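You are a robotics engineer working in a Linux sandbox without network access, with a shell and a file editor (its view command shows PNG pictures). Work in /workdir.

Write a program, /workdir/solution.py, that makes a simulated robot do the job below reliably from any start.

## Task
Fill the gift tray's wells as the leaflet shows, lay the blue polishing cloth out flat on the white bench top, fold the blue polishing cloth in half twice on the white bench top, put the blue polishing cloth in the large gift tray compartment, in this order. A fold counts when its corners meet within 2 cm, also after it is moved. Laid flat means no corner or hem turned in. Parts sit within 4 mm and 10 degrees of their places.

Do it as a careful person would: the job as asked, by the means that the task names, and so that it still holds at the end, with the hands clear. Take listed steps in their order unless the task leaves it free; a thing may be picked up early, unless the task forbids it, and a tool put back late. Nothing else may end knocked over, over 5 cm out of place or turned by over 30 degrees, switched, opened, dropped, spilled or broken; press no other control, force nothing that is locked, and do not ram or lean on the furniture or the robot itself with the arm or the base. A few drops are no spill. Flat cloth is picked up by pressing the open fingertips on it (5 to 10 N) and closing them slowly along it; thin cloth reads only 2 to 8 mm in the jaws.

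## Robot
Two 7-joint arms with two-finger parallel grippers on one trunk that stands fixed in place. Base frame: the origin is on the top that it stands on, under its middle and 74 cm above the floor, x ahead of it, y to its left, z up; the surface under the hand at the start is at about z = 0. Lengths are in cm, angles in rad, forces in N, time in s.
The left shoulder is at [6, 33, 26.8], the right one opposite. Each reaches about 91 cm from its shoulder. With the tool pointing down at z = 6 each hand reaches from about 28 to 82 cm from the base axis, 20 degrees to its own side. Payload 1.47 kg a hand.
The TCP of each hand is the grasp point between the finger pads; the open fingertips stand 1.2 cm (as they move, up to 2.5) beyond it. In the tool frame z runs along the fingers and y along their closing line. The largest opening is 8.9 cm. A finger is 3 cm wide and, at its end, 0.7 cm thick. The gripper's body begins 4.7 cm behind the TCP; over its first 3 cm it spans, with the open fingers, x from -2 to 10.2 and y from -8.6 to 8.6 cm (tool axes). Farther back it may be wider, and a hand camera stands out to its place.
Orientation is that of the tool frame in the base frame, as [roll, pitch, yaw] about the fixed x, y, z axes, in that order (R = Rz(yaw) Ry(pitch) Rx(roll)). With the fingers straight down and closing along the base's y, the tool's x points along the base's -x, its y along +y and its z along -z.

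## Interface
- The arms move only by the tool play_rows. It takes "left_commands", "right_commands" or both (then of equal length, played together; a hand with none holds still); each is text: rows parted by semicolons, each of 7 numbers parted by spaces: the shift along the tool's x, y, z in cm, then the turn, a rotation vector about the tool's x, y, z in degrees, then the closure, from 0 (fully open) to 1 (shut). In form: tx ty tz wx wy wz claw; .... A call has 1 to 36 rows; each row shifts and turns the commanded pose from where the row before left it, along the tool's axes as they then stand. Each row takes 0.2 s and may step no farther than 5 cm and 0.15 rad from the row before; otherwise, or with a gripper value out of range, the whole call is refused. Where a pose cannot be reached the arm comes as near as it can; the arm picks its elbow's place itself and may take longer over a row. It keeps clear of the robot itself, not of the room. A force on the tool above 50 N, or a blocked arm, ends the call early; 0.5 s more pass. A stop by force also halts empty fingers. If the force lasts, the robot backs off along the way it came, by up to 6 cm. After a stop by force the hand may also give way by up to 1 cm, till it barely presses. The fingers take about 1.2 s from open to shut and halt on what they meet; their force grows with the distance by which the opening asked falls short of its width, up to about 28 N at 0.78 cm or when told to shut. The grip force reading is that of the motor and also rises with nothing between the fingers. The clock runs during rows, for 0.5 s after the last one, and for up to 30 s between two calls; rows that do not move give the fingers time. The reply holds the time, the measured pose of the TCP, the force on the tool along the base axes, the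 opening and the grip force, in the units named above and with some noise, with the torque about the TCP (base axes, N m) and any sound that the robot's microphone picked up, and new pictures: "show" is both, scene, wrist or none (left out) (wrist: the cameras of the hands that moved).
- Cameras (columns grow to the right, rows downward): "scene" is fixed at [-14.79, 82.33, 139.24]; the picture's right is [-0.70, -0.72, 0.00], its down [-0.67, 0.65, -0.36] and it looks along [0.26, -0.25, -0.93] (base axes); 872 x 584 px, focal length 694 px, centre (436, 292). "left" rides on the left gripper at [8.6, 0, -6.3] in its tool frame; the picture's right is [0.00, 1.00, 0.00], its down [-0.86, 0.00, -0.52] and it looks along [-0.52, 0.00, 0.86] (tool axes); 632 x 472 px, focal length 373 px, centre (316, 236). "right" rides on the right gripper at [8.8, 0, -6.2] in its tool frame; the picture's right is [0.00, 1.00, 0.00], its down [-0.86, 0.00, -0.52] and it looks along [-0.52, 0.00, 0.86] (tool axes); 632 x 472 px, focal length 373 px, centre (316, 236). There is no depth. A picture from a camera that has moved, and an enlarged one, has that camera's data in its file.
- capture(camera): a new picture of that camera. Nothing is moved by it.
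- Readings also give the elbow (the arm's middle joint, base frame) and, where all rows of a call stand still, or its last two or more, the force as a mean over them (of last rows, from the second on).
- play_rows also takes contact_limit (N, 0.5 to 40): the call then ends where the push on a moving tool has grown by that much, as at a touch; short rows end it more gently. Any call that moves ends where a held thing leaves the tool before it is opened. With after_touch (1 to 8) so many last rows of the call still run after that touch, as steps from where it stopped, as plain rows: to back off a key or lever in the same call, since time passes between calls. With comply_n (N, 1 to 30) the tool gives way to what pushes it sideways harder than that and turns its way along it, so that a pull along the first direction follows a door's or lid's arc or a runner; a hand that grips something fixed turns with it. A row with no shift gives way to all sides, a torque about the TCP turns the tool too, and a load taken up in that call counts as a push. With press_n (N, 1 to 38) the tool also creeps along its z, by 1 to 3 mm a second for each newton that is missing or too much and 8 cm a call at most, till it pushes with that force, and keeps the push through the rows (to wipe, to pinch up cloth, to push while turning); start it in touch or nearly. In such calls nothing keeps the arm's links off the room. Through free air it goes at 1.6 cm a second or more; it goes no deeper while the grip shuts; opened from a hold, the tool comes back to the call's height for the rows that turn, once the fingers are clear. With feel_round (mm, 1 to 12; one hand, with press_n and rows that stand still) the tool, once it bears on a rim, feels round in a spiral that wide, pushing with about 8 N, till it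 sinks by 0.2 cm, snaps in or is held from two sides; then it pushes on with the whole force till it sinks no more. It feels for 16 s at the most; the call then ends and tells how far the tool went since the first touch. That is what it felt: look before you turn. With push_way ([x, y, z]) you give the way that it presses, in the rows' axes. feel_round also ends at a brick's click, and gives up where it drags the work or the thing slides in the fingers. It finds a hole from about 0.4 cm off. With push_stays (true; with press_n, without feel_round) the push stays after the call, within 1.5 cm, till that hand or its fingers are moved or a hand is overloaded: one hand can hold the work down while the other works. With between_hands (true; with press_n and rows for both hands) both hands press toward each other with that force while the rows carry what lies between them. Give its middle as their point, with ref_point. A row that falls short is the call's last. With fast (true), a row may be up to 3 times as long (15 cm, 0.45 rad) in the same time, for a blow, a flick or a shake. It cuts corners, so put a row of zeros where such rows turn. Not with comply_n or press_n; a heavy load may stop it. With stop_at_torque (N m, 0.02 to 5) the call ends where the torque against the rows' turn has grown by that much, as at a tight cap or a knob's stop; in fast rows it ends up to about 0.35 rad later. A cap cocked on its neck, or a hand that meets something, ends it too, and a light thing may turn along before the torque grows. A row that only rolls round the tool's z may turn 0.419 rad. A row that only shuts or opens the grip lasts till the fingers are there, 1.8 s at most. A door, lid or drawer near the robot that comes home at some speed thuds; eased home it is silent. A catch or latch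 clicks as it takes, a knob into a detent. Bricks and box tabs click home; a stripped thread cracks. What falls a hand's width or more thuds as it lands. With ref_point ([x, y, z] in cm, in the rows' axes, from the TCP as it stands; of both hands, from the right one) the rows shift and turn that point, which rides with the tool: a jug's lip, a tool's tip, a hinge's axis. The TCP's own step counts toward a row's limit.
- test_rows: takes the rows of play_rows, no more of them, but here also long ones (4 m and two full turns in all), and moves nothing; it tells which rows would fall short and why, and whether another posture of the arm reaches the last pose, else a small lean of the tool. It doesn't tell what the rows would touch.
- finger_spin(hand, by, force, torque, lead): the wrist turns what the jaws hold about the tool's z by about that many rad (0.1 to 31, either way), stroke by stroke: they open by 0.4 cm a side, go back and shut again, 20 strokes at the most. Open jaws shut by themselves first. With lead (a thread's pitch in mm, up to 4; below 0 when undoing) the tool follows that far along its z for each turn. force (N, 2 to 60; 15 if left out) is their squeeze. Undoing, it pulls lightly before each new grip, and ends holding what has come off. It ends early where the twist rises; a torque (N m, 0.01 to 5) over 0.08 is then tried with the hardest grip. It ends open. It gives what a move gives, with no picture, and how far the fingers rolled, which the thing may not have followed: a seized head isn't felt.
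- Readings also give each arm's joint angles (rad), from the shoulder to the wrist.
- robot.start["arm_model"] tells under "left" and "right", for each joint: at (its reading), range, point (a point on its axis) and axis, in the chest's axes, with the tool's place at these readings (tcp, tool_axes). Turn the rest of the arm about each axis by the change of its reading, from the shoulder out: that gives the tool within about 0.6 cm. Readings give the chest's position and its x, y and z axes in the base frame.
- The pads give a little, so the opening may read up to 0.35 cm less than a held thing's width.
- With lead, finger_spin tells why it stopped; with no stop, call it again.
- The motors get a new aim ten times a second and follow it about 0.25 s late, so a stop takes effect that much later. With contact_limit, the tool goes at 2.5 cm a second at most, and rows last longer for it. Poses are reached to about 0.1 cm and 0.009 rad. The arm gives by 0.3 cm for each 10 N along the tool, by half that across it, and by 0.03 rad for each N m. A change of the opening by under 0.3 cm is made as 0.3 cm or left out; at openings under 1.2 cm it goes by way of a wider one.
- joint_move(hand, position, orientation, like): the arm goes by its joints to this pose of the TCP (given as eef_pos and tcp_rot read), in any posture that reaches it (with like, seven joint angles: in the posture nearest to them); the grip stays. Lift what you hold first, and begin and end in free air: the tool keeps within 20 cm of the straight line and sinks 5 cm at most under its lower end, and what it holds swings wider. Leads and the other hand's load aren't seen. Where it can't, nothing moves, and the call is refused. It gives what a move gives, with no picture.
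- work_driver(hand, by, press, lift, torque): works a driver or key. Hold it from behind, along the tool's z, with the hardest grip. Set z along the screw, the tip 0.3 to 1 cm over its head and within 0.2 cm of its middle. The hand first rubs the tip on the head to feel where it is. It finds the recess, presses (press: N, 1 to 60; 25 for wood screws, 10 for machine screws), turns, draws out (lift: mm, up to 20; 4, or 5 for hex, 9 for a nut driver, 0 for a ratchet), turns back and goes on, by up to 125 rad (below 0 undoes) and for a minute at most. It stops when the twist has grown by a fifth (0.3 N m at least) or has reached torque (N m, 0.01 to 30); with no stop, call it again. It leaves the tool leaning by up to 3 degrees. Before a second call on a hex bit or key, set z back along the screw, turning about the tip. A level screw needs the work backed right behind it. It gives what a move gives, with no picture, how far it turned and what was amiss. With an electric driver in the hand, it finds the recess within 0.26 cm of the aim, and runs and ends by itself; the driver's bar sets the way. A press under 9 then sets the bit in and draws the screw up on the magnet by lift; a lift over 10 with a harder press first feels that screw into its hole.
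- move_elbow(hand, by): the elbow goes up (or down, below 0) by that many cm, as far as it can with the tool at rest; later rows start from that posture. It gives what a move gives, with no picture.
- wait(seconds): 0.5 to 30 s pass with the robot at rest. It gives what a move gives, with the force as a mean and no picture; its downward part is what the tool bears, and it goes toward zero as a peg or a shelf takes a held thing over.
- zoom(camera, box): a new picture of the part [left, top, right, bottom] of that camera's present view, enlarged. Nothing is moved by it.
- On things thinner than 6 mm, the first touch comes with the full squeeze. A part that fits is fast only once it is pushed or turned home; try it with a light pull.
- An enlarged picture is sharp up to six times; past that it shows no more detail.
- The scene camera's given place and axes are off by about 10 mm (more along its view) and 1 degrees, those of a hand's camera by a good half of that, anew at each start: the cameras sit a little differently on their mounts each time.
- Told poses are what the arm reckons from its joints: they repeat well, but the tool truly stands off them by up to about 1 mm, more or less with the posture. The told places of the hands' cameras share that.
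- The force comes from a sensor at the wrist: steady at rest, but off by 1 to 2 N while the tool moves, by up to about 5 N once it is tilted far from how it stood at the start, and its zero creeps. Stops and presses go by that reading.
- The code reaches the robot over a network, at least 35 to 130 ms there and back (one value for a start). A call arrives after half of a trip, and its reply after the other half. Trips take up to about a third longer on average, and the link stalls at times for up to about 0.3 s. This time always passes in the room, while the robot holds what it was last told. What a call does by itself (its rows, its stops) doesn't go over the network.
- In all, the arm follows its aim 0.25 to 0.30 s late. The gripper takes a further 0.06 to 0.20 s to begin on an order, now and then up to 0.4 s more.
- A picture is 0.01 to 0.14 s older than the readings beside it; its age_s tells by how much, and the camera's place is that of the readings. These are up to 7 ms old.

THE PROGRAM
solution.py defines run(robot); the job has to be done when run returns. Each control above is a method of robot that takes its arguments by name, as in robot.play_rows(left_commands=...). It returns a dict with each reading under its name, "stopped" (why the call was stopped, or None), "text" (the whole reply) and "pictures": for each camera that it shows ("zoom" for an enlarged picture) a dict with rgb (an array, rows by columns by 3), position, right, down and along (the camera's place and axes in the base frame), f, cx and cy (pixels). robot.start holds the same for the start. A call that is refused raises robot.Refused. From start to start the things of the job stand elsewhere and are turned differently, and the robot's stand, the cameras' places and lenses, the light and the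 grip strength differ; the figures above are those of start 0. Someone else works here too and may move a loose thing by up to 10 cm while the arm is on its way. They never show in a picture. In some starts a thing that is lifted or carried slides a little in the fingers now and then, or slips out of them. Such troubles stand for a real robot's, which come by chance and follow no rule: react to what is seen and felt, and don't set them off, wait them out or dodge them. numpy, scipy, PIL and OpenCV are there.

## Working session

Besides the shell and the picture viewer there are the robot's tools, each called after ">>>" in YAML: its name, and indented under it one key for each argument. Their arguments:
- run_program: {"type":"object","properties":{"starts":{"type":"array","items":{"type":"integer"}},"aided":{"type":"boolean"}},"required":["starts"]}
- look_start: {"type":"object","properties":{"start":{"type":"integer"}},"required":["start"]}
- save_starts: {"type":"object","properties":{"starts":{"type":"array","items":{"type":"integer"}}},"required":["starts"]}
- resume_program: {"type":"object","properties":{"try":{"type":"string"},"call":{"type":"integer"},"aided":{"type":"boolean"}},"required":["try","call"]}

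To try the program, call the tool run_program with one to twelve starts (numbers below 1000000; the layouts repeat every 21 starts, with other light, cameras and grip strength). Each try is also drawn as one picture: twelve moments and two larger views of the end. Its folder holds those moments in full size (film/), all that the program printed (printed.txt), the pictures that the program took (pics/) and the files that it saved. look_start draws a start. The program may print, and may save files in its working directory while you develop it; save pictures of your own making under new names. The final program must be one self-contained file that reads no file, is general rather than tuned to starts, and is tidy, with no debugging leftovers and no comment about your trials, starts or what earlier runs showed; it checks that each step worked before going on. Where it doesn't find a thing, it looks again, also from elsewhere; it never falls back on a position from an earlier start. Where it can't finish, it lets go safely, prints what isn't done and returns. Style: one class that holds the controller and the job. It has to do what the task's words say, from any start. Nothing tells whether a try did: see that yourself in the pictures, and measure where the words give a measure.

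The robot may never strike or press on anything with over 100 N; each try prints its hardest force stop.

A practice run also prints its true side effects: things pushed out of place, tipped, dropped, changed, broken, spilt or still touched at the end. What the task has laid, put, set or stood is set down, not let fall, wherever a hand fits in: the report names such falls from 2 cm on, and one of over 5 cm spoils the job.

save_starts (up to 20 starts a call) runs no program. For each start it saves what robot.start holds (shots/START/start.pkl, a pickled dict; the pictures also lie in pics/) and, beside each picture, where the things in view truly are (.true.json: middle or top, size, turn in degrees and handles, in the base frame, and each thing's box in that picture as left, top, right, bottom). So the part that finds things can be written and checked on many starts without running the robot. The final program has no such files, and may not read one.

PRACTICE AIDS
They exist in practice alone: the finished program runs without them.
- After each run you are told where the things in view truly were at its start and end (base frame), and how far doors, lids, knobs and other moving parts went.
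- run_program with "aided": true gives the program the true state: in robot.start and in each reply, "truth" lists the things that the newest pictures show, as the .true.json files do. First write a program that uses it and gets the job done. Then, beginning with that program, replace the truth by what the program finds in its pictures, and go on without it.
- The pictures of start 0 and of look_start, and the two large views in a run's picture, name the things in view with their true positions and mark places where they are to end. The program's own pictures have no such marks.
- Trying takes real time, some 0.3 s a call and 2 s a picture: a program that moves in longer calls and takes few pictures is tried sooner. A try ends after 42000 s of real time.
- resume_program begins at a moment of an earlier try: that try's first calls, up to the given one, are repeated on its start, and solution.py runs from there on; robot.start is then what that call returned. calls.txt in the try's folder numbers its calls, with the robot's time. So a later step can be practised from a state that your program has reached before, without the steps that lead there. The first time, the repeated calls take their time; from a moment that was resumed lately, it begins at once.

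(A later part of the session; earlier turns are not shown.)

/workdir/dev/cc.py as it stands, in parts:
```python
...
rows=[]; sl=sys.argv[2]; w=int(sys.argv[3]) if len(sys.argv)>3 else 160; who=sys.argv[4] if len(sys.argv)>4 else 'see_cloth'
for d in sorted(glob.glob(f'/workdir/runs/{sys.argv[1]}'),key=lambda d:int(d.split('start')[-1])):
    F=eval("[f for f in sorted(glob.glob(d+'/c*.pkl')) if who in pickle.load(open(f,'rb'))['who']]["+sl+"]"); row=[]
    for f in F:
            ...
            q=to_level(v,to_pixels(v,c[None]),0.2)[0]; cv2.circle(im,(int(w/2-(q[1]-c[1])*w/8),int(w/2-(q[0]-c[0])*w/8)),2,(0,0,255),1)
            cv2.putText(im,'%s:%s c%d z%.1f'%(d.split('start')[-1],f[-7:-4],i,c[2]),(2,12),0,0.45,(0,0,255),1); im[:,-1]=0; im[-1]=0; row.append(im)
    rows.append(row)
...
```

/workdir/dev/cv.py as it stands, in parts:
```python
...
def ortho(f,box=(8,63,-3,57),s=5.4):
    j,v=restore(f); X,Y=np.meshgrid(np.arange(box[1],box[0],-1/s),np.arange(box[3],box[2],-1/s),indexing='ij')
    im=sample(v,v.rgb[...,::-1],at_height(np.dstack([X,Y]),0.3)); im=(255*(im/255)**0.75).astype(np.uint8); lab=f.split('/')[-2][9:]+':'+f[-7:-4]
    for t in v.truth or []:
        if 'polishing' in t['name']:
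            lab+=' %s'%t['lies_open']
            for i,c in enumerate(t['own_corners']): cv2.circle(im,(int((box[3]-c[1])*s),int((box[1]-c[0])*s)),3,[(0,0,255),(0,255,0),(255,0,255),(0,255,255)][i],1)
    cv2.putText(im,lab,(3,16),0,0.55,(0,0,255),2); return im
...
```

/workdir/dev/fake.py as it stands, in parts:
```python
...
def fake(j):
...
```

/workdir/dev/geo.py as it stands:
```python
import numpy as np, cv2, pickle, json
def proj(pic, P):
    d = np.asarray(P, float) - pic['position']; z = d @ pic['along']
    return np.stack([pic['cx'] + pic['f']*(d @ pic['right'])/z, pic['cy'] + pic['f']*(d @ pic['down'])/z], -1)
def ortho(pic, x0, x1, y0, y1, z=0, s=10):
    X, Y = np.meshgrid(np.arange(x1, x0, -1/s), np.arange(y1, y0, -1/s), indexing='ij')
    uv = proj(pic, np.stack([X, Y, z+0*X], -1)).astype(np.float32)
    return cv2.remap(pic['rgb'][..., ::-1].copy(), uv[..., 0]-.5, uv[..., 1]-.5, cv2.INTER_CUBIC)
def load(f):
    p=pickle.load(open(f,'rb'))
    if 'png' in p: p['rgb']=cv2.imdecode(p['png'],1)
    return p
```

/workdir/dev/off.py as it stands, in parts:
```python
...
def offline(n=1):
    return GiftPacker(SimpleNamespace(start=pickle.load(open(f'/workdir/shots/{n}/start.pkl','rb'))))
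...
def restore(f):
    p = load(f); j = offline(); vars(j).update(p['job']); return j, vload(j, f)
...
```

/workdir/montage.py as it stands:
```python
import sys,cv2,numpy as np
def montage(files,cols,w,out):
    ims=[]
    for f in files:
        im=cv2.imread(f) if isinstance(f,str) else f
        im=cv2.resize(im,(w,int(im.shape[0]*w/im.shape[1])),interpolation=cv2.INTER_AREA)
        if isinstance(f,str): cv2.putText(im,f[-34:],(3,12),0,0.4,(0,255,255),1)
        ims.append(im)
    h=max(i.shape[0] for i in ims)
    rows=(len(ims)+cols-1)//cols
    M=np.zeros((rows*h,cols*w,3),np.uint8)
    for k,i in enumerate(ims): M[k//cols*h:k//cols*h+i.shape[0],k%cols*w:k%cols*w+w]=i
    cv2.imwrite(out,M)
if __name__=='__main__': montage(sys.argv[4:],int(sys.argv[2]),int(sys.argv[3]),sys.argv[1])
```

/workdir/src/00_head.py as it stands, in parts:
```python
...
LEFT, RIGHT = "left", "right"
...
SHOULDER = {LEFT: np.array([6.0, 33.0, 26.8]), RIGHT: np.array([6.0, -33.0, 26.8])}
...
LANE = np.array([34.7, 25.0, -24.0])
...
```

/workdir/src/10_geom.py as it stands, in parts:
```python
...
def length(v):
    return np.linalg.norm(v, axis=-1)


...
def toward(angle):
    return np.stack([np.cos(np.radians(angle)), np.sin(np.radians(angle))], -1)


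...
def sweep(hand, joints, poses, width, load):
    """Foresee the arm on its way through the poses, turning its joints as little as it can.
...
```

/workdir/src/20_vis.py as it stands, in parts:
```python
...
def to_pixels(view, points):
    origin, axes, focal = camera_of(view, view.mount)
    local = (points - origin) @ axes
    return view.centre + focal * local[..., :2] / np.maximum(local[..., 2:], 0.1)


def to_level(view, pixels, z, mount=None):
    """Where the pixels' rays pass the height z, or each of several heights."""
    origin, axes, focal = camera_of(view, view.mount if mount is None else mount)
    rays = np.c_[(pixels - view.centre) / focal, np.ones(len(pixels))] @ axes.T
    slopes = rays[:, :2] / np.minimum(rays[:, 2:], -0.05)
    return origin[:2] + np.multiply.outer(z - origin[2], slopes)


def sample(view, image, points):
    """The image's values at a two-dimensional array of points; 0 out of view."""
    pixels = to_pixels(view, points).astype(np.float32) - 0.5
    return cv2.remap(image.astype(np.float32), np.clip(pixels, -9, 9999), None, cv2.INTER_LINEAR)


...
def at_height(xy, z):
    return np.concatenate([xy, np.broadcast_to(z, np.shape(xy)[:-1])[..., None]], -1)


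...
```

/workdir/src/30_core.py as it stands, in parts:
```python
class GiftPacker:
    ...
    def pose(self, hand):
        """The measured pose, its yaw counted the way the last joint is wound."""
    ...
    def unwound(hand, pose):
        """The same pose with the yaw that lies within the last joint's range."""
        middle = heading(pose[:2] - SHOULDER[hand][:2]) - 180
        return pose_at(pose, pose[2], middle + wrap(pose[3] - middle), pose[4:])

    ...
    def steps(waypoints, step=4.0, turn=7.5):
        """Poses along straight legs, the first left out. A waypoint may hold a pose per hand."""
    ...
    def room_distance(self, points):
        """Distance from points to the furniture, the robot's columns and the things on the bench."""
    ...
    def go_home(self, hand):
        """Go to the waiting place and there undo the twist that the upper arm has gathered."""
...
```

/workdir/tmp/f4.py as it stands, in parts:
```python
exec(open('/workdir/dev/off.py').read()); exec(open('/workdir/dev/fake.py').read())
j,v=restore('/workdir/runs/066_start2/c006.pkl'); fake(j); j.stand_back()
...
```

```bash
cd /workdir && for s in 1 4 6; do echo == $s; grep -B6 -A3 'forearm leant' runs/077_start$s/log.txt | grep -E ' r \[|!!' | sed -E 's/ \[[0-9]+s t=[0-9]+\]//; s/ z=.* q3/ q3/' | tr -s ' ' | cut -c1-190; done; cat dev/off.py dev/fake.py; ls runs/077_start4 | head -20; head -c 1500 runs/077_start4/calls.txt
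```

```text
== 1
#260 spread_cloth>open_out>lay_by_hem>lay_edge r [ 40.49 11.33 4.55 156.22 -0.17 0.04] q3,7=0.1,1.4
#261 lay_by_hem>lay_edge>steer r [ 40.88 12.57 4.42 154.06 -4.82 -3.36] q3,7=0.0,1.4
#262 lay_by_hem>lay_edge>stroke r [ 41.35 13.09 3.27 155.47 2.72 6.1 ] q3,7=0.1,1.4
 !! the right forearm leant on something, up to 33 N
#263 open_out>lay_by_hem>lay_edge>stroke r [ 40.15 10.43 2.42 156.4 1.04 1.96] q3,7=0.1,1.4
== 4
#334 spread_cloth>open_out>lay_by_hem>lay_edge r [ 40.44 11.14 4.52 156.17 -0.19 -0.14] q3,7=0.0,1.3
#335 lay_by_hem>lay_edge>steer r [ 40.81 12.11 4.35 160.05 -6.48 -9.56] q3,7=0.1,1.3
#336 lay_by_hem>lay_edge>stroke r [ 41.08 12.8 4.36 156.51 2.21 5.08] q3,7=0.0,1.4
 !! the right forearm leant on something, up to 36 N
 !! stopped in row 8 (right hand): the arm was blocked; the commanded pose is now the measured one
#337 go_home>travel>move r [ 27.05 -4.04 25.94 -119.9 -0.14 -0.05] q3,7=0.1,-0.1
#462 hang>steer r [ 15.87 21.1 30.67 -113.99 -12.09 -27.23] q3,7=1.9,1.0
#463 lay_again>lay_by_hem>hang r [ 14.83 18.82 30.71 -113.99 -12.14 -27.33] q3,7=2.0,1.0
#464 lay_again>lay_by_hem>steer r [ 36.46 11.06 5.91 -152.07 -24.15 -5.44] q3,7=1.1,1.6
 !! the right forearm leant on something, up to 53 N
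 !! stopped in row 18 (right hand): the arm was blocked (forearm on something outside); the commanded pose is now the measured one
== 6
#219 spread_cloth>open_out>lay_by_hem>lay_edge r [ 40. 10.51 4.46 155.82 0.04 0.08] q3,7=0.1,1.4
#220 lay_by_hem>lay_edge>steer r [ 40.69 11.72 4.45 153.39 -0.01 -7.59] q3,7=0.1,1.3
#221 lay_by_hem>lay_edge>stroke r [ 40.87 12.34 3.28 156. 3.08 6.63] q3,7=0.1,1.4
 !! the right forearm leant on something, up to 19 N
#222 open_out>lay_by_hem>lay_edge>stroke r [ 39.7 9.81 2.23 156.16 0.27 1.61] q3,7=0.1,1.4
import glob, pickle, sys
src=''.join(open(f).read() for f in sorted(glob.glob('/workdir/src/[0-8]*.py')))
exec(compile(src,'src','exec'))
np.set_printoptions(precision=2, suppress=True, linewidth=200)
P = lambda *a: np.array((list(a)+[0, 0])[:6], float)
def offline(n=1):
    return GiftPacker(SimpleNamespace(start=pickle.load(open(f'/workdir/shots/{n}/start.pkl','rb'))))
sys.path[:0]=['/workdir/dev','/workdir']
from geo import load
from montage import montage
def vload(j, f):
    p = load(f); j.now.update(p['st']); v = j.view_of(p['cam'], p); v.truth = p['truth']; v.rgb = p['rgb']; v.file = f; v.p = p; return v
KIND = {'brooch mount':'brooch','polish phial':'phial','pill pot':'pot','thimble':'thimble','napkin ring':'ring'}
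def restore(f):
    p = load(f); j = offline(); vars(j).update(p['job']); return j, vload(j, f)
def why(j, v, kind, floor=0.0):
    for px in outlines(v, *part_colour(v, kind), convex=kind!="phial"):
        flat = to_level(v, px, 2.2+floor); f = robust_fit(lambda x: part_errors(v, PARTS[kind], px, x, floor), flat.mean(0))
        print(v.file[-8:], kind, px.mean(0), f.x, 'area %.2f' % (area(flat)/PARTS[kind].width**2), stands_out(v, kind, px), 'err', np.percentile(abs(f.fun), [50, 75]), 'room %.1f' % j.room_distance(np.linspace([*flat.mean(0), 2.2+floor], v.origin, 30)).min())
def show(v, kind, c, floor=0.0, size=110):
    q0 = np.round(to_pixels(v, np.r_[c, floor+2.0])); k = 330/size
    im = cv2.resize(cv2.getRectSubPix(v.rgb[..., ::-1].copy(), (size, size), tuple(q0-.5)), None, fx=k, fy=k, interpolation=cv2.INTER_CUBIC); im = (255*(im/255.)**0.7).astype(np.uint8)
    for px in outlines(v, *part_colour(v, kind), convex=kind!="phial"):
        for q in px: cv2.circle(im, tuple(((q-q0+size/2)*k).astype(int)), 1, (0, 255, 0))
    for z, r in PARTS[kind].profile:
        for q in to_pixels(v, at_height(c+r*toward(np.arange(0, 360, 8.)), floor+z)): cv2.circle(im, tuple(((q-q0+size/2)*k).astype(int)), 0, (255, 255, 0))
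    return im
class Fake:
    """kinematic stand-in"""
    def __init__(s,j): s.j=j
def fake(j):
    import time
    t=[time.time()]
    def play(paths,openings=None,**o):
        m=j.margins({h:np.array(p) for h,p in paths.items()}).min()
        for h,p in paths.items():
            p=np.array(p); st=np.vstack([j.pose(h),p]); A=axes_of(st)
            assert length(np.diff(st[:,:3],axis=0)).max()<5 and Rotation.from_matrix(A[:-1].transpose(0,2,1)@A[1:]).magnitude().max()<0.15
            if openings is not None: j.opening[h]=np.ravel(openings)[-1]; j.now[h+'_width']=max(0.3,j.opening[h])
            p[-1,2]=max(p[-1,2],2.5*-axes_of(p[-1])[2,2])
            j.now[h+'_joint angles']=sweep(h,j.now[h+'_joint angles'],p,1,[]).joints; j.now[h+'_eef_pos']=p[-1,:3]; j.now[h+'_tcp_rot']=Rotation.from_matrix(axes_of(p[-1])).as_euler('xyz')
        import traceback
        print('%.0fs'%(time.time()-t[0]),'>'.join(x.name for x in traceback.extract_stack()[-5:-1] if x.name not in('<module>','follow','move'))[-40:],'m=%.1f'%m,*[np.round(j.pose(h)).astype(int) for h in paths]); t[0]=time.time(); return False
    j.play=play
def explain(j,h,way,width=4.6):
    lead=j.steps([j.pose(h),way[0]],8.0,25.0); P_=np.array([*lead,*j.steps(way,1.5)]); a=sweep(h,j.now[h+'_joint angles'],P_,width,[]); n=len(lead)-1
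    print(np.round(way[0]),'joint %.1f room %.1f clutter %.1f'%(a.room[n:].min(),(j.room_distance(a.centres)-a.radii)[n:].min(),(j.clutter_distance(a.centres)-a.radii)[n:].min()),'all %.1f'%j.margin({h:way},width),a.joints)
_bw=GiftPacker.best_way
def bw(j,h,ways,width,*a,**k):
    try: return _bw(j,h,ways,width,*a,**k)
    except RuntimeError:
        print(j.now[h+'_joint angles'])
        for w in ways[:6]: explain(j,h,w,width)
        raise
GiftPacker.best_way=bw
def _gh(j,h):
    j.travel(h,HOME[h]); home=HOME[h]; q=[np.radians(heading(home[:2] - SHOULDER[h][:2])) * JOINT_SENSE[h][0], -0.3, 0.0, 2.3, 0.0, 1.1, 0.0]
    j.now[h+'_joint angles']=sweep(h,q,np.tile(home,(3,1)),OPEN,[]).joints
GiftPacker.go_home=_gh
c004.pkl
c007.pkl
c010.pkl
c013.pkl
c016.pkl
c019.pkl
c022.pkl
c025.pkl
c030.pkl
c034.pkl
c040.pkl
c044.pkl
c052.pkl
c056.pkl
c062.pkl
c066.pkl
c074.pkl
c078.pkl
c084.pkl
c090.pkl
1 4.0 s play_rows
2 5.1 s joint_move
3 6.1 s wait
4 6.1 s capture
5 7.8 s play_rows
6 8.8 s wait
7 8.9 s capture
8 12.1 s play_rows
9 13.2 s wait
10 13.2 s capture
11 16.3 s play_rows
12 17.3 s wait
13 17.4 s capture
14 21.9 s play_rows
15 22.9 s wait
16 23.0 s capture
17 26.0 s play_rows
18 27.1 s wait
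19 27.1 s capture
20 32.2 s play_rows
21 33.2 s wait
22 33.2 s capture
23 35.9 s play_rows
24 37.0 s wait
25 37.0 s capture
26 39.9 s play_rows
27 41.3 s joint_move
28 45.6 s play_rows
29 46.7 s wait
30 46.7 s capture
31 50.8 s play_rows
32 54.6 s play_rows
33 55.7 s wait
34 55.7 s capture
35 56.6 s play_rows
36 60.0 s play_rows
37 60.8 s play_rows
38 62.8 s play_rows
39 63.9 s wait
40 63.9 s capture
41 65.3 s play_rows
42 68.0 s play_rows
43 69.0 s wait
44 69.0 s capture
45 70.9 s play_rows
46 71.7 s play_rows
47 75.4 s play_rows
48 76.4 s play_rows
49 77.8 s play_rows
50 78.8 s play_rows
51 79.8 s wait
52 79.9 s capture
53 82.0 s play_rows
54 84.3 s play_rows
55 85.3 s wait
56 85.3 s capture
57 86.3 s play_rows
58 89.1 s play_rows
59 89.9 s play_rows
60 91.9 s play_rows
61 92.9 s wait
62 93.0 s capture
63 94.6 s play_rows
64 97.1 s play_rows
65 98.2 s wait
66 98.2 s capture
67 100.1 s play_rows
68 100.9 s play_rows
69 104.4 s play_rows
70 105.3 s play_rows
71 106.7 s play_rows
72 107.7 s play_rows
73 108.8 s wait
74 108.8 s capture
75 111.7 s play_rows
76 114.8 s play_rows
77 115.8 s wait
78 115.9 s capture
79 117.5 s play_rows
80 120.5 s play_rows
81 121.3 s play_rows
82 12
```

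```bash
cd /workdir && cat > tmp/g1.py <<'E'
exec(open('/workdir/dev/off.py').read()); exec(open('/workdir/dev/fake.py').read())
j=offline(); fake(j); j.go_home(RIGHT)
def rep(q,poses,w=1.3):
    a=sweep(RIGHT,q,poses,w,[]); d=(j.room_distance(a.centres)-a.radii)[-1]; i=d.argmin(); print(poses[-1],'margin %.2f'%d.min(),'sphere',i,a.centres[-1,i],a.radii[i],a.joints); return a.joints
q=j.now['right_joint angles']
for p in ([41.35,13.09,3.27,155.47-360,2.72,6.1],[41.08,12.8,4.36,156.51-360,2.21,5.08],[40.87,12.34,3.28,156-360,3.08,6.63],[40.87,12.34,4.4,156-360,3.08,6.63],[40.49,11.33,4.55,156.22-360,0,0],[40,10.5,4.46,156.22-360,0,0]):
    rep(q,j.steps([j.pose(RIGHT),np.array(p)],1.5))
E
python3 tmp/g1.py; grep -E '^#4(5[0-9]|6[0-9]) ' runs/077_start4/log.txt | grep ' r \[' | sed -E 's/ \[[0-9]+s t=[0-9]+\]//; s/ z=.* q3/ q3/' | tr -s ' ' | cut -c1-190; cat src/50_parts.py
```

```text
0s _gh>travel m=5.6 [  27   -4   26 -120    0    0]
[  41.35   13.09    3.27 -204.53    2.72    6.1 ] margin -0.61 sphere 8 [38.51  2.67 33.47] 4.6 [ 0.99  0.69 -0.07  1.62  0.03  0.94  1.34]
[  41.08   12.8     4.36 -203.49    2.21    5.08] margin -0.74 sphere 8 [38.06  1.91 34.45] 4.6 [ 0.98  0.65 -0.07  1.66  0.02  0.92  1.32]
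[  40.87   12.34    3.28 -204.      3.08    6.63] margin -0.48 sphere 8 [38.25  2.2  33.6 ] 4.6 [ 0.98  0.67 -0.07  1.65  0.02  0.94  1.33]
[  40.87   12.34    4.4  -204.      3.08    6.63] margin -0.96 sphere 8 [38.22  2.1  34.6 ] 4.6 [ 0.98  0.65 -0.07  1.65  0.02  0.97  1.33]
[  40.49   11.33    4.55 -203.78    0.      0.  ] margin 0.11 sphere 13 [40.47 11.31 31.53] 4.4 [ 0.96  0.54 -0.05  1.85  0.04  0.74  1.3 ]
[  40.     10.5     4.46 -203.78    0.      0.  ] margin 0.37 sphere 13 [39.98 10.48 31.44] 4.4 [ 0.95  0.52 -0.05  1.9   0.03  0.72  1.3 ]
#458 touch_down>travel>move r [ 16.62 19.55 6.85 -72.55 9.27 -4.86] q3,7=0.2,-0.7
#459 lay_again>bite>touch_down r [ 16.47 19.7 3.4 -72.8 0.03 -0.41] q3,7=0.1,-0.4
#460 lay_again>bite>touch_down r [ 16.39 19.79 2.61 -72.91 -0.05 -0.14] q3,7=1.3,0.2
#461 spread_cloth>lay_again>bite r [ 18.39 20.65 2.56 -72.8 -0.31 -0.28] q3,7=1.3,0.2
#462 hang>steer r [ 15.87 21.1 30.67 -113.99 -12.09 -27.23] q3,7=1.9,1.0
#463 lay_again>lay_by_hem>hang r [ 14.83 18.82 30.71 -113.99 -12.14 -27.33] q3,7=2.0,1.0
#464 lay_again>lay_by_hem>steer r [ 36.46 11.06 5.91 -152.07 -24.15 -5.44] q3,7=1.1,1.6

    # ------------------------------------------------------------------ filling the wells

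    def look_from(self, hand, poses, opening=OPEN):
        """Views from those of the poses that are free."""
        for pose in poses:
            if self.margin({hand: [pose, pose]}) > 0.5:
                self.travel(hand, pose, opening)
                yield self.look(hand)

    def best_way(self, hand, ways, width, ignore=(), costs=0.0, least=-0.3):
        """Of several ways, one that has room and needs little turning of the wrist."""
        margins = np.array([self.margin({hand: way}, width, ignore) for way in ways])
        turns = np.array([abs(way[0][3] - self.pose(hand)[3]) + 10 * length(way[0][4:]) for way in ways])
        best = np.argmax(np.minimum(margins, 1.2) - turns / 800 - costs - 99 * (margins < least))
        if margins[best] < least:
            raise RuntimeError(f"no room for the {hand} hand")
        return ways[best]

    def survey(self, nudge=(0.0, 0.0), opening=OPEN):
        """Look over the bench, and find the leaflet, the tray and the cloth."""
        poses = [shifted(np.array(pose, float), nudge) for pose in SURVEY_POSES]
        views = list(self.look_from(LEFT, poses, opening))
        leaflet, tray = find_leaflet(views), find_tray(views)
        self.leaflet = self.leaflet if leaflet is None else leaflet
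        if tray is not None and (self.tray is None or length((tray - self.tray) * [1, 1, 0.2]) > 1.5):
            self.tray = tray
        self.clutter["cloth"] = max((heap_cylinders(view, view.blue > 0.15, 6.5) for view in views), key=len)
        return views

    def find_bearings(self):
        """Learn where everything stands, and how the left camera sits."""
        self.go_home(RIGHT)
        view = self.look(RIGHT)
        self.clutter["laundry"] = heap_cylinders(view, view.yellow > 0.2, 12.0)
        for nudge in NUDGES:
            views = self.survey(nudge)
            if self.tray is None or self.leaflet is None:
                continue
            wells = self.on_tray([9.6, 0.0])
            sides = [pose_at(wells + 1.5 * toward(yaw), z, yaw) for yaw, z in [(0, 10), (-90, 13), (-250, 13), (-180, 10)]]
            views += self.look_from(LEFT, sides)
            if self.calibrate(views):
                for view in views:
                    self.take_stock(view)
                return
        raise RuntimeError("the tray and its leaflet weren't found")

    def seek(self, kind):
        """A loose part of this kind; where none is known, look for it anew, from other places each time."""
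        for nudge in [None, *NUDGES]:
            if nudge is not None:
                views = self.survey(nudge)
                self.loose = []
                for view in views:
                    self.take_stock(view)
            for part in self.loose:
                if part.kind == kind:
                    return part
        raise RuntimeError(f"no upright {kind} was found")

    def yaws_for(self, xy, turn):
        """The yaws at which the left hand can take a round part, or a square one with this heading."""
        yaws = np.arange(0, 360, 15) if turn is None else turn + np.arange(0, 360, 90)
        return [self.unwound(LEFT, pose_at(xy, 0, yaw))[3] for yaw in yaws]

    def way_onto(self, part, opening):
        """From where the camera sees the part well, down to the grasp; askew only where there is no other room."""
        shape = PARTS[part.kind]

        def way(yaw, beyond, lean, last):
            return [tip_pose(part.xy + ahead * toward(yaw), part.floor + GRASP_HEIGHT + up, yaw, np.multiply(share, lean), shape.width)
                    for ahead, up, share in [(beyond, CARRY_LIFT, 1), (0, CARRY_LIFT, 1), (0, 1.5, max(last, 0.7)), (0, 0, last)]]

        yaws, outward = self.yaws_for(part.xy, part.turn), unit(part.xy - SHOULDER[LEFT][:2])
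        square = [way(yaw, beyond, lean, 0) for yaw in yaws
                  for beyond, lean in [(2, (0, 0)), (0, (0, -8)), (0, (-12, 5)), (0, (-25, 5))]]
        if part.turn is not None:
            yaws = yaws + self.yaws_for(part.xy, part.turn - 18) + self.yaws_for(part.xy, part.turn + 18)
        askew = [way(yaw, 0, lean, 0.7) for yaw in yaws for lean in (16 * outward, -16 * outward)]
        costs = np.repeat([0.0, 1.1], [len(square), len(askew)])
        return self.best_way(LEFT, square + askew, opening, ["tray"] * (part.floor > 0), costs)

    def held_place(self, view, hold):
        """How far ahead of the fingers' middle the held part is, by its near edge; None if that isn't seen."""
        pose, shape, capped = self.pose(LEFT), PARTS[hold.kind], hold.kind == "phial"
        z, radius = (shape.rest if capped else shape.profile)[0]
        ahead = np.arange(-1.0, 1.0, 0.01)
        strip = pose[:2] + turned(np.dstack(np.meshgrid(ahead - radius, np.linspace(-0.2, 0.2, 9))), pose[3])
        colour, level = part_colour(view, hold.kind)
        shade = sample(view, np.clip(colour / level, 0.5, 1.2), at_height(strip, pose[2] - hold.drop + z)).mean(0)
        rise = np.convolve(np.gradient(shade), np.bartlett(21), "same") * (-1 if capped else 1)
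        first = np.argmax(rise > 0.6 * rise.max())
        return ahead[rise[:first + 25].argmax()] if rise.max() > 0.15 else None

    def approach(self, kind, opening):
        """Go above a part of this kind and see it from there. Gives the part and the way down, if it is still there."""
        known = self.seek(kind)
        self.loose = [part for part in self.loose if part is not known]
        way = np.array(self.way_onto(known, opening))
        self.travel(LEFT, way[0], opening)
        for part in self.take_stock(self.look(LEFT)):
            turn = wrap(part.turn - known.turn, 90) if part.kind == kind == "brooch" else 0.0
            if part.kind == kind and length(part.xy - known.xy) < 0.6 and abs(turn) < 6:
                return part, way[1:] + pose_at(part.xy - known.xy, 0, turn)
        return None, None

    def pick_up(self, kind):
        """Grip a part of this kind and lift it. Gives how it is held, or None if that didn't work."""
        width = PARTS[kind].width
        part, way = self.approach(kind, width + 1.5)
        if part is None:
            return None
        self.move(LEFT, way[0])
        if not self.play({LEFT: self.steps(way, 0.5, 4)}, contact_limit=4):
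            self.move(LEFT, way[-1])
            self.grip(LEFT, width - 0.9, 3)
            view, pose = self.look(LEFT), self.pose(LEFT)
            hold = SimpleNamespace(kind=kind, drop=pose[2] - part.floor, ahead=(part.xy - pose[:2]) @ toward(pose[3]),
                                   turn=None if part.turn is None else pose[3] - wrap(part.turn - self.tray[2], 90))
            hold.seen = self.held_place(view, hold)
            hold.square = (length(pose[4:]) < 2 and self.width(LEFT) < width + 0.1
                           and hold.seen is not None and abs(hold.seen - hold.ahead) < 0.6)
            if self.width(LEFT) > width - 0.5:
                self.loose = [other for other in self.loose if other is not part]
                self.load[LEFT] = [[7, *(width / 2 - 0.5) * toward(angle), hold.drop - 0.5, 0.5] for angle in range(0, 360, 60)]
                if not self.play({LEFT: self.steps(way[::-1], 1.5, 5)}):
                    return hold
        self.load[LEFT] = []
        self.grip(LEFT, width + 1.5)
        self.move(LEFT, way[0], step=1.5)
        return None

    def carry(self, goal):
        """Travel with a part in the left hand. Tells whether it is still there."""
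        width = self.width(LEFT)
        stopped = self.play({LEFT: self.steps([self.pose(LEFT), *self.route(LEFT, goal, width)], 3.0)})
        return not stopped and self.width(LEFT) > width - 0.4

    def lower(self, hand, z, force, step=0.2):
        """Go down to the height z. Tells whether the hand touched something on the way."""
        pose = self.pose(hand)
        return self.play({hand: self.steps([pose, raised(pose, z)], step)}, contact_limit=force)

    def let_go(self, hold):
        self.load[LEFT] = []
        self.grip(LEFT, PARTS[hold.kind].width + 0.5)
        self.move(LEFT, raised(self.pose(LEFT), max(self.pose(LEFT)[2], hold.drop + CARRY_LIFT + 0.5)), step=1.5)

    def set_aside(self, hold):
        """Stand a badly held part in the empty compartment, to take it anew from there."""
        place = self.on_tray(COMPARTMENT + [2.0, 0.0])
        if self.carry(self.unwound(LEFT, pose_at(place, hold.drop + CARRY_LIFT, self.pose(LEFT)[3]))):
            self.lower(LEFT, hold.drop + TRAY_FLOOR - 0.2, 3, 0.3)

    def insert(self, well, hold):
        """Lower the held part into its well, feeling for the opening if it meets the rim."""
        yaw, seat = self.pose(LEFT)[3], hold.drop + TRAY_FLOOR
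        if hold.turn is not None:
            yaw += wrap(self.tray[2] - yaw, 90)
        for miss in [(0, 0), *(0.13 * toward(np.array([0, 180, 60, 240, 120, 300])))]:
            over = pose_at(self.on_tray(well.xy) + turned(np.subtract(miss, [hold.ahead, 0]), yaw), hold.drop + FOAM_TOP + 0.4, yaw)
            self.move(LEFT, raised(over, max(over[2], self.pose(LEFT)[2])), over, step=1.2)
            self.move(LEFT, over)
            self.lower(LEFT, seat - 0.3, 2.5, 0.12)
            if self.pose(LEFT)[2] < seat + 0.6:
                if self.pose(LEFT)[2] > seat + 0.15:
                    self.lower(LEFT, seat - 0.1, 5, 0.1)
                return True
            self.move(LEFT, over)
        self.move(LEFT, raised(over, hold.drop + CARRY_LIFT))
        return False

    def has_slid(self, view, hold):
        place = self.held_place(view, hold)
        return place is None or abs(place - hold.seen) > 0.2

    def deliver(self, well, hold):
        """Carry the held part to its well and seat it, or else set it down safely."""
        for _ in range(3 if hold.square else 0):
            xy = self.on_tray(well.xy)
            yaws = self.yaws_for(xy, None if hold.turn is None else self.tray[2])
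            ways = [[pose_at(xy + ahead * toward(yaw), hold.drop + up, yaw)
                     for ahead, up in [(2.5, CARRY_LIFT), (0, CARRY_LIFT), (0, TRAY_FLOOR)]] for yaw in yaws]
            twists = 0 if hold.turn is None else abs(wrap(np.array(yaws) - hold.turn))
            lookout = self.best_way(LEFT, ways, self.width(LEFT) + 0.6, ["tray"], twists / 300)[0]
            if not self.carry(lookout):
                break
            view = self.look(LEFT)
            if self.track_tray(view, well):
                if not self.has_slid(view, hold) and self.insert(well, hold):
                    self.let_go(hold)
                    self.move(LEFT, raised(lookout, 11.0))
                    return
                break
            self.survey(opening=None)
        if self.width(LEFT) > PARTS[hold.kind].width - 0.6:
            self.set_aside(hold)
        self.let_go(hold)

    def fill_wells(self):
        for index, well in enumerate(WELLS):
            for _ in range(8):
                self.go_home(LEFT)
                hold = self.pick_up(well.kind)
                if hold:
                    self.deliver(well, hold)
                    self.take_stock(self.look(LEFT))
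                if index in self.filled:
                    break
            else:
                raise RuntimeError(f"the {well.kind} couldn't be seated")
```

```bash
cd /workdir && cat > tmp/g2.py <<'E'
exec(open('/workdir/dev/off.py').read()); exec(open('/workdir/dev/fake.py').read())
import re
j=offline(); fake(j); j.go_home(RIGHT); j.go_home(LEFT)
def cols(points):
    flat=points[...,:2]; girth = np.interp(points[..., 2], [2, 4, 11, 15], [6.8, 5.8, 5.8, 7.3])
    return np.min([np.maximum(length(flat - shoulder[:2]) - girth, points[..., 2] - 30) for shoulder in SHOULDER.values()],0)
for f in sorted(glob.glob('runs/0[67]*/log.txt')):
    L=open(f).read().split('\n')
    for i,l in enumerate(L):
        m=re.search(r'(left|right) hand OOR.*robot.s body; short by ([\d.]+)',l)
        if not m: continue
        h=m[1]; k=i
        while not re.search(r'^#.* '+h[0]+r' \[',L[k]): k-=1
        p=np.array(re.search(h[0]+r' \[([^\]]*)\]',L[k])[1].split(),float); p=j.unwound(h,p)
        a=sweep(h,j.now[h+'_joint angles'],j.steps([j.pose(h),p],3),4.6,[]); d=cols(a.centres[-1])-a.radii; n=d.argmin()
        print(f[5:16],L[k].split()[0],L[k].split()[3][-22:],h[0],np.round(p),'short',m[2],'m %.1f'%d.min(),n,'z%.0f'%a.centres[-1,n,2],L[k].split()[-1], l.split('OOR:')[1][:12])
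E
python3 tmp/g2.py | tail -40; grep -hE 'hang>steer' runs/077*/log.txt | awk '{print $5,$NF}' | sed 's/,[^,]*$//' | sort | uniq -c
```

```text
0s _gh>travel m=5.6 [  27   -4   26 -120    0    0]
0s _gh>travel m=9.2 [  32   58   24 -135    0    0]
062_start18 #269 iron r [  16.   19.    3. -251.   -0.   -0.] short 0.3 m 5.9 16 z19 q3,7=0.1,2.6  row 13 (row
062_start18 #311 iron r [  18.   21.    3. -250.   -0.   -0.] short 0.3 m 5.4 16 z18 q3,7=-0.1,2.5  row 12 (row
074_start2/ #106 _again>bite>touch_down r [ 17.  21.   3. -73.   0.  -0.] short 0.3 m 0.5 21 z11 q3,7=0.3,-0.3  row 5 (row 
077_start4/ #460 _again>bite>touch_down r [ 16.  20.   3. -73.  -0.  -0.] short 0.3 m 0.1 21 z11 q3,7=1.3,0.2  row 5 (row 
077_start5/ #261 _again>bite>touch_down r [ 16.  20.   4. -72.   2.  -1.] short 0.6 m -0.2 21 z12 q3,7=0.1,-0.5  row 6 (row 
077_start5/ #262 _again>bite>touch_down r [ 16.  20.   4. -72.   2.  -1.] short 0.6 m -0.2 21 z12 q3,7=0.1,-0.5  row 1 (row 
     10 l q3,7=-0.1
     14 l q3,7=-0.2
     20 l q3,7=-0.3
      2 l q3,7=-0.4
      1 l q3,7=0.1
      2 l q3,7=2.3
      1 r q3,7=-0.0
      1 r q3,7=-0.1
      1 r q3,7=-0.2
      5 r q3,7=0.0
     10 r q3,7=0.1
      6 r q3,7=0.2
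     13 r q3,7=0.3
      9 r q3,7=0.4
      2 r q3,7=0.5
      1 r q3,7=1.9
```

```bash
cd /workdir && for f in runs/077*/log.txt; do sed -n '/FILLED/,$p' $f | grep -E 'q3,7=-?(0\.[7-9]|[1-9])' | sed -E 's/ \[[0-9]+s t=[0-9]+\]//; s/ z=.* q3/ q3/; s/([0-9])\.[0-9]+([] ])/\1\2/g' | tr -s ' ' | cut -c1-120 | sed "s|^|${f:14:2} |" | head -8; done
```

```text
0/ #172 look_from>travel>move l [ 31 22 44 -113 -8 -19] q3,7=0.7,1.1
0/ #181 open_out>draw_out>steer l [ 30 5 44 -94 0 0] q3,7=0.9,1.7
0/ #196 look_from>travel>move l [ 32. 22 44 -113 -9 -19] q3,7=0.7,1.0
0/ #221 look_from>travel>move l [ 31 21 43 -113 -9 -19] q3,7=0.7,1.0
0/ #243 look_from>travel>move l [ 32 22 44 -114 -8 -18] q3,7=0.7,1.0
0/ #248 touch_down>travel>move l [ 36 6 9 -175 -21 4] q3,7=1.3,0.7
0/ #249 draw_out>bite>touch_down l [ 37 6 3 -175 0 -0] q3,7=2.2,0.4
0/ #250 draw_out>bite>touch_down l [ 37 6 2 -175 0 -0] q3,7=2.3,0.4
1/ #184 look_from>travel>move l [ 31 21 44 -113 -9 -19] q3,7=0.7,1.1
1/ #193 open_out>draw_out>steer l [ 30 5 44 -94. 0 0] q3,7=0.9,1.8
1/ #211 look_from>travel>move l [ 31 22 44 -113 -9 -18] q3,7=0.7,1.0
1/ #221 look_from>travel>move l [ 31 21 44 -114 -9 -18] q3,7=0.7,1.0
1/ #231 open_out>draw_out>steer l [ 30 5 44 -99 1 1] q3,7=0.9,1.6
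1/ #232 open_out>draw_out>steer l [ 31 49 3 -94. -0 0] q3,7=0.8,0.7
1/ #249 look_from>travel>move l [ 31 21 43 -114 -9 -19] q3,7=0.7,0.9
1/ #253 touch_down>travel>move l [ 29 22. 8 -108 9 -5. ] q3,7=1.0,1.2
14 #186 look_from>travel>move l [ 32 22 44 -114 -8 -18] q3,7=0.7,1.0
14 #195 open_out>draw_out>steer l [ 30 5 44 -94. 0 0] q3,7=0.9,1.7
14 #196 open_out>draw_out>steer l [ 31 50 3 -94. -0 0] q3,7=0.8,0.7
14 #208 spread_cloth>open_out>steer l [ 50 29 3 -95 -35 -7] q3,7=-1.3,2.7
14 #209 pack_cloth>spread_cloth>open_out>release l [ 50 30 3 -95 -35 -7] q3,7=-1.3,2.7
14 #210 release>lift_off>steer l [ 50 30 6 -96 -51 0 ] q3,7=-1.1,2.5
14 #211 go_home>travel>move l [ 31 58 23 -135 -0 0] q3,7=-1.7,2.4
14 #213 look_from>travel>move l [ 31 21 44 -113 -9 -19 ] q3,7=0.7,1.0
3/ #165 look_from>travel>move l [ 32 21 44 -113 -8 -18] q3,7=0.7,0.9
3/ #174 open_out>draw_out>steer l [ 31. 5 44 -101 -2 1] q3,7=0.8,1.5
3/ #175 open_out>draw_out>steer l [ 30 49 3 -94. -0 0] q3,7=1.0,0.6
3/ #191 look_from>travel>move l [ 32 22 44 -114 -8 -18] q3,7=0.7,1.0
3/ #195 touch_down>travel>move l [ 34 25 8 -101 0 0 ] q3,7=0.7,1.3
3/ #196 take_trailing_corner>bite>touch_down l [ 34 25 3 -101 -0 -0] q3,7=0.8,1.4
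3/ #197 take_trailing_corner>bite>touch_down l [ 34 25 2 -101 -0 0] q3,7=0.8,1.5
3/ #198 open_out>take_trailing_corner>bite l [ 36 24 2 -101 -0 0. ] q3,7=0.9,1.6
4/ #185 look_from>travel>move l [ 32. 22 44 -113 -8 -18] q3,7=0.7,1.0
4/ #194 open_out>draw_out>steer l [ 31 4 44 -93 0 -0] q3,7=0.9,1.7
4/ #195 open_out>draw_out>steer l [ 30 50 3 -93 0 0] q3,7=0.7,0.7
4/ #209 release>lift_off>steer r [ 14 17 6 -114 19 -32] q3,7=1.0,-0.9
4/ #210 go_home>travel>move r [ 27 -3 26 -119 -0 0] q3,7=0.7,-0.4
4/ #215 look_from>travel>move l [ 31 21 43 -114 -9 -18] q3,7=0.7,1.0
4/ #224 open_out>draw_out>steer l [ 30 5 44 -100 -3 3 ] q3,7=0.8,1.5
4/ #225 open_out>draw_out>steer l [ 31 49 3 -94 -0 0] q3,7=1.0,0.6
5/ #165 look_from>travel>move l [ 31 21 43 -114 -9 -19 ] q3,7=0.7,1.0
5/ #174 open_out>draw_out>steer l [ 30 4 44 -94 0 -0] q3,7=0.9,1.7
5/ #175 open_out>draw_out>steer l [ 30 49 3 -94 0 0] q3,7=0.7,0.7
5/ #191 look_from>travel>move l [ 31 22 44 -114 -8 -18] q3,7=0.7,1.0
5/ #195 touch_down>travel>move l [ 34 23 8 -88 -0 -0] q3,7=0.8,1.6
5/ #196 take_trailing_corner>bite>touch_down l [ 33 23 3 -88 -0 -0] q3,7=1.0,1.7
5/ #197 take_trailing_corner>bite>touch_down l [ 34 23 2 -89 0 0] q3,7=1.0,1.7
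5/ #198 open_out>take_trailing_corner>bite l [ 36 23 2 -89 -0 -0. ] q3,7=1.0,1.8
6/ #168 look_from>travel>move l [ 32 21 43 -113 -9 -19] q3,7=0.7,0.9
6/ #177 open_out>draw_out>steer l [ 30 5 44 -94 0 0] q3,7=0.9,1.7
6/ #178 open_out>draw_out>steer l [ 30 50 3 -93 -0 -0] q3,7=0.9,0.6
6/ #208 look_from>travel>move l [ 32 22 44 -114 -8 -18] q3,7=0.7,1.0
6/ #212 touch_down>travel>move l [ 28 21 8 -110 0 -0] q3,7=0.9,1.2
6/ #213 take_trailing_corner>bite>touch_down l [ 29 21 3 -110 -0 0] q3,7=1.0,1.1
6/ #214 take_trailing_corner>bite>touch_down l [ 29 22 2 -110 -0 0] q3,7=1.0,1.2
6/ #215 open_out>take_trailing_corner>bite l [ 31 21 2 -110 -0 -0] q3,7=1.1,1.3
7/ #174 open_out>draw_out>steer l [ 31 5 44 -83 17 17] q3,7=0.9,1.7
7/ #175 open_out>draw_out>steer l [ 31 49 3 -94. -0 0] q3,7=1.2,0.5
7/ #191 look_from>travel>move l [ 31 22 44 -114 -8 -18] q3,7=0.7,1.1
7/ #196 take_trailing_corner>bite>touch_down l [ 31 25 3 -108 -0 -0] q3,7=0.7,1.2
7/ #197 take_trailing_corner>bite>touch_down l [ 31 25 2 -107 0 0] q3,7=0.8,1.2
7/ #198 open_out>take_trailing_corner>bite l [ 33 24 2 -107 -0 0] q3,7=0.8,1.3
7/ #210 look_from>travel>move l [ 32 21 43 -113 -9 -19] q3,7=0.7,1.1
7/ #232 look_from>travel>move l [ 31 21 43 -113 -9 -19] q3,7=0.7,1.0
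```

```bash
cd /workdir && cat dev/cv.py; python3 - <<'E'
import sys
exec(open('/workdir/dev/cv.py').read().split("if __name__")[0])
ims=[]
for d in ('077_start1','077_start4'):
    F=[f for f in sorted(glob.glob(f'runs/{d}/c*.pkl')) if 'see_cloth' in pickle.load(open(f,'rb'))['who']]
    print(len(F)); ims+=[ortho(f) for f in F]
montage(ims,8,190,'/workdir/tmp/a.png')
E
```

```text
import sys
exec(open('/workdir/dev/off.py').read())
def ortho(f,box=(8,63,-3,57),s=5.4):
    j,v=restore(f); X,Y=np.meshgrid(np.arange(box[1],box[0],-1/s),np.arange(box[3],box[2],-1/s),indexing='ij')
    im=sample(v,v.rgb[...,::-1],at_height(np.dstack([X,Y]),0.3)); im=(255*(im/255)**0.75).astype(np.uint8); lab=f.split('/')[-2][9:]+':'+f[-7:-4]
    for t in v.truth or []:
        if 'polishing' in t['name']:
            lab+=' %s'%t['lies_open']
            for i,c in enumerate(t['own_corners']): cv2.circle(im,(int((box[3]-c[1])*s),int((box[1]-c[0])*s)),3,[(0,0,255),(0,255,0),(255,0,255),(0,255,255)][i],1)
    cv2.putText(im,lab,(3,16),0,0.55,(0,0,255),2); return im
def files(run,who='see_cloth'):
    return [f for f in sorted(glob.glob(f"/workdir/runs/{run}*/c*.pkl")) if who in pickle.load(open(f,'rb'))['who']]
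if __name__=='__main__':
    F=files(sys.argv[1]); F=eval('F['+(sys.argv[2] if len(sys.argv)>2 else ':')+']'); n=int(sys.argv[3]) if len(sys.argv)>3 else 4
    montage([ortho(f) for f in F],n,min(324,1400//n),'/workdir/tmp/a.png')
19
21
```

View /workdir/tmp/a.png

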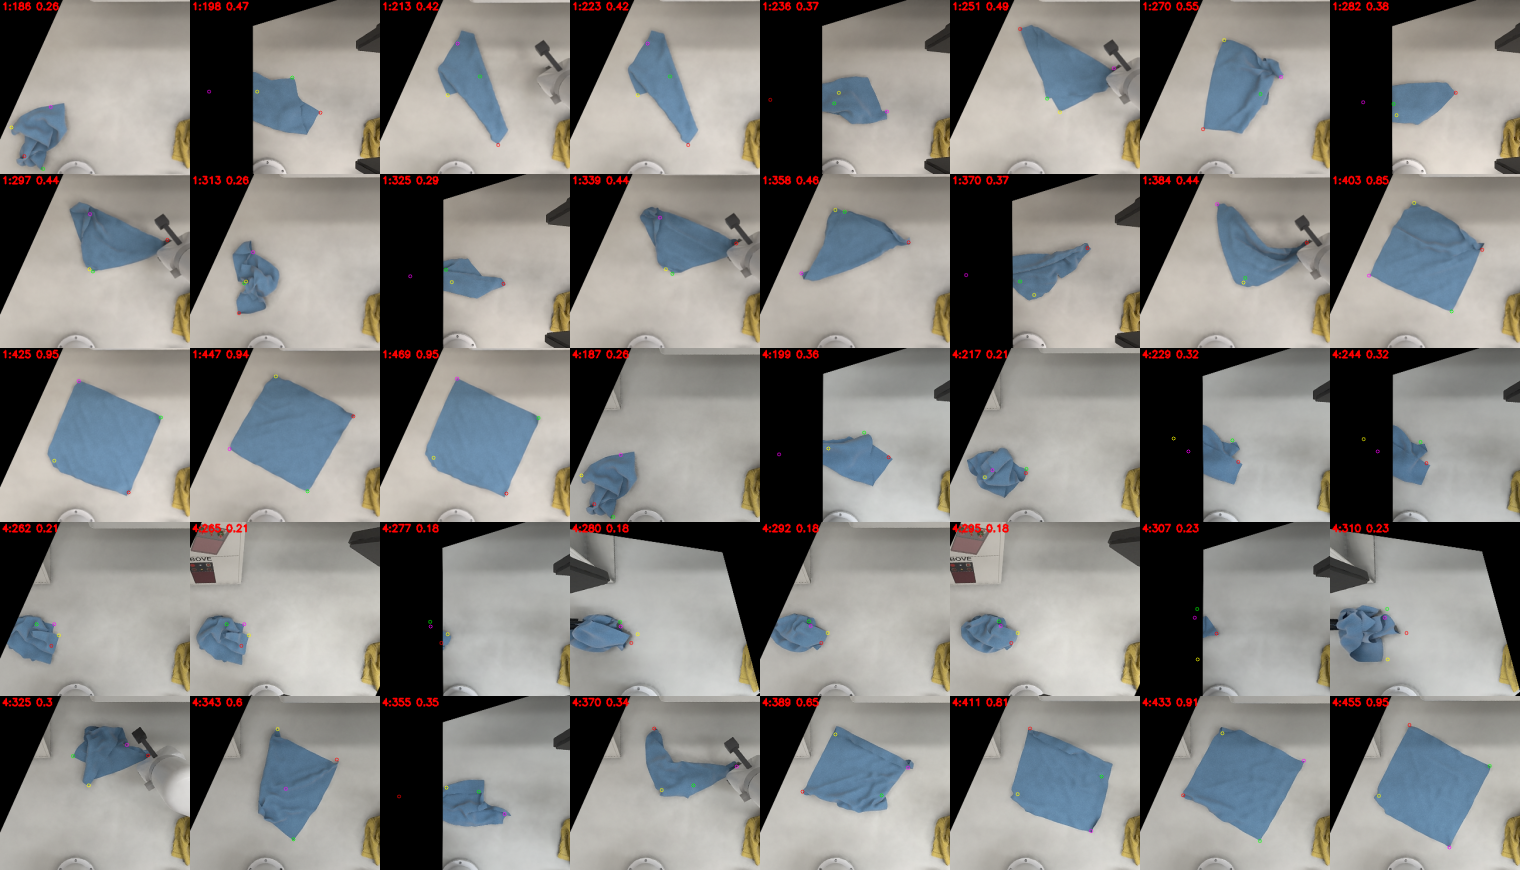

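```bash
cd /workdir && cat > dev/ck.py <<'E'
import sys
exec(open('/workdir/dev/off.py').read())
# corner close-ups: RUNS slice width who
rows=[]; sl=sys.argv[2]; w=int(sys.argv[3]) if len(sys.argv)>3 else 160; who=sys.argv[4] if len(sys.argv)>4 else 'spread_cloth>see_cloth'; ims=[]
for d in sorted(glob.glob(f'/workdir/runs/{sys.argv[1]}'),key=lambda d:int(d.split('start')[-1])):
    F=eval("[f for f in sorted(glob.glob(d+'/c*.pkl')) if who in pickle.load(open(f,'rb'))['who']]["+sl+"]")
    for f in F:
        j,v=restore(f); C=np.array([t for t in v.truth if 'polishing' in t['name']][0]['own_corners'])
        for i in [np.argmax(C[:,:2]@toward(LANE[2]+a)) for a in (45,-45,-135,135)]:
            c=C[i]; m=np.linspace(4,-4,w); X,Y=np.meshgrid(c[0]+m,c[1]+m,indexing='ij')
            im=sample(v,v.rgb[...,::-1],at_height(np.dstack([X,Y]),0.2)); im=(255*(im/255)**0.75).astype(np.uint8)
            q=to_level(v,to_pixels(v,c[None]),0.2)[0]; cv2.circle(im,(int(w/2-(q[1]-c[1])*w/8),int(w/2-(q[0]-c[0])*w/8)),2,(0,0,255),1)
            cv2.putText(im,'%s:%s c%d z%.1f'%(d.split('start')[-1],f[-7:-4],i,c[2]),(2,12),0,0.45,(0,0,255),1); im[:,-1]=0; im[-1]=0; ims.append(im)
montage(ims,8,w,'/workdir/tmp/a.png')
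E
python3 dev/ck.py '077_*' -2: 150
```

```text
(no output)
```

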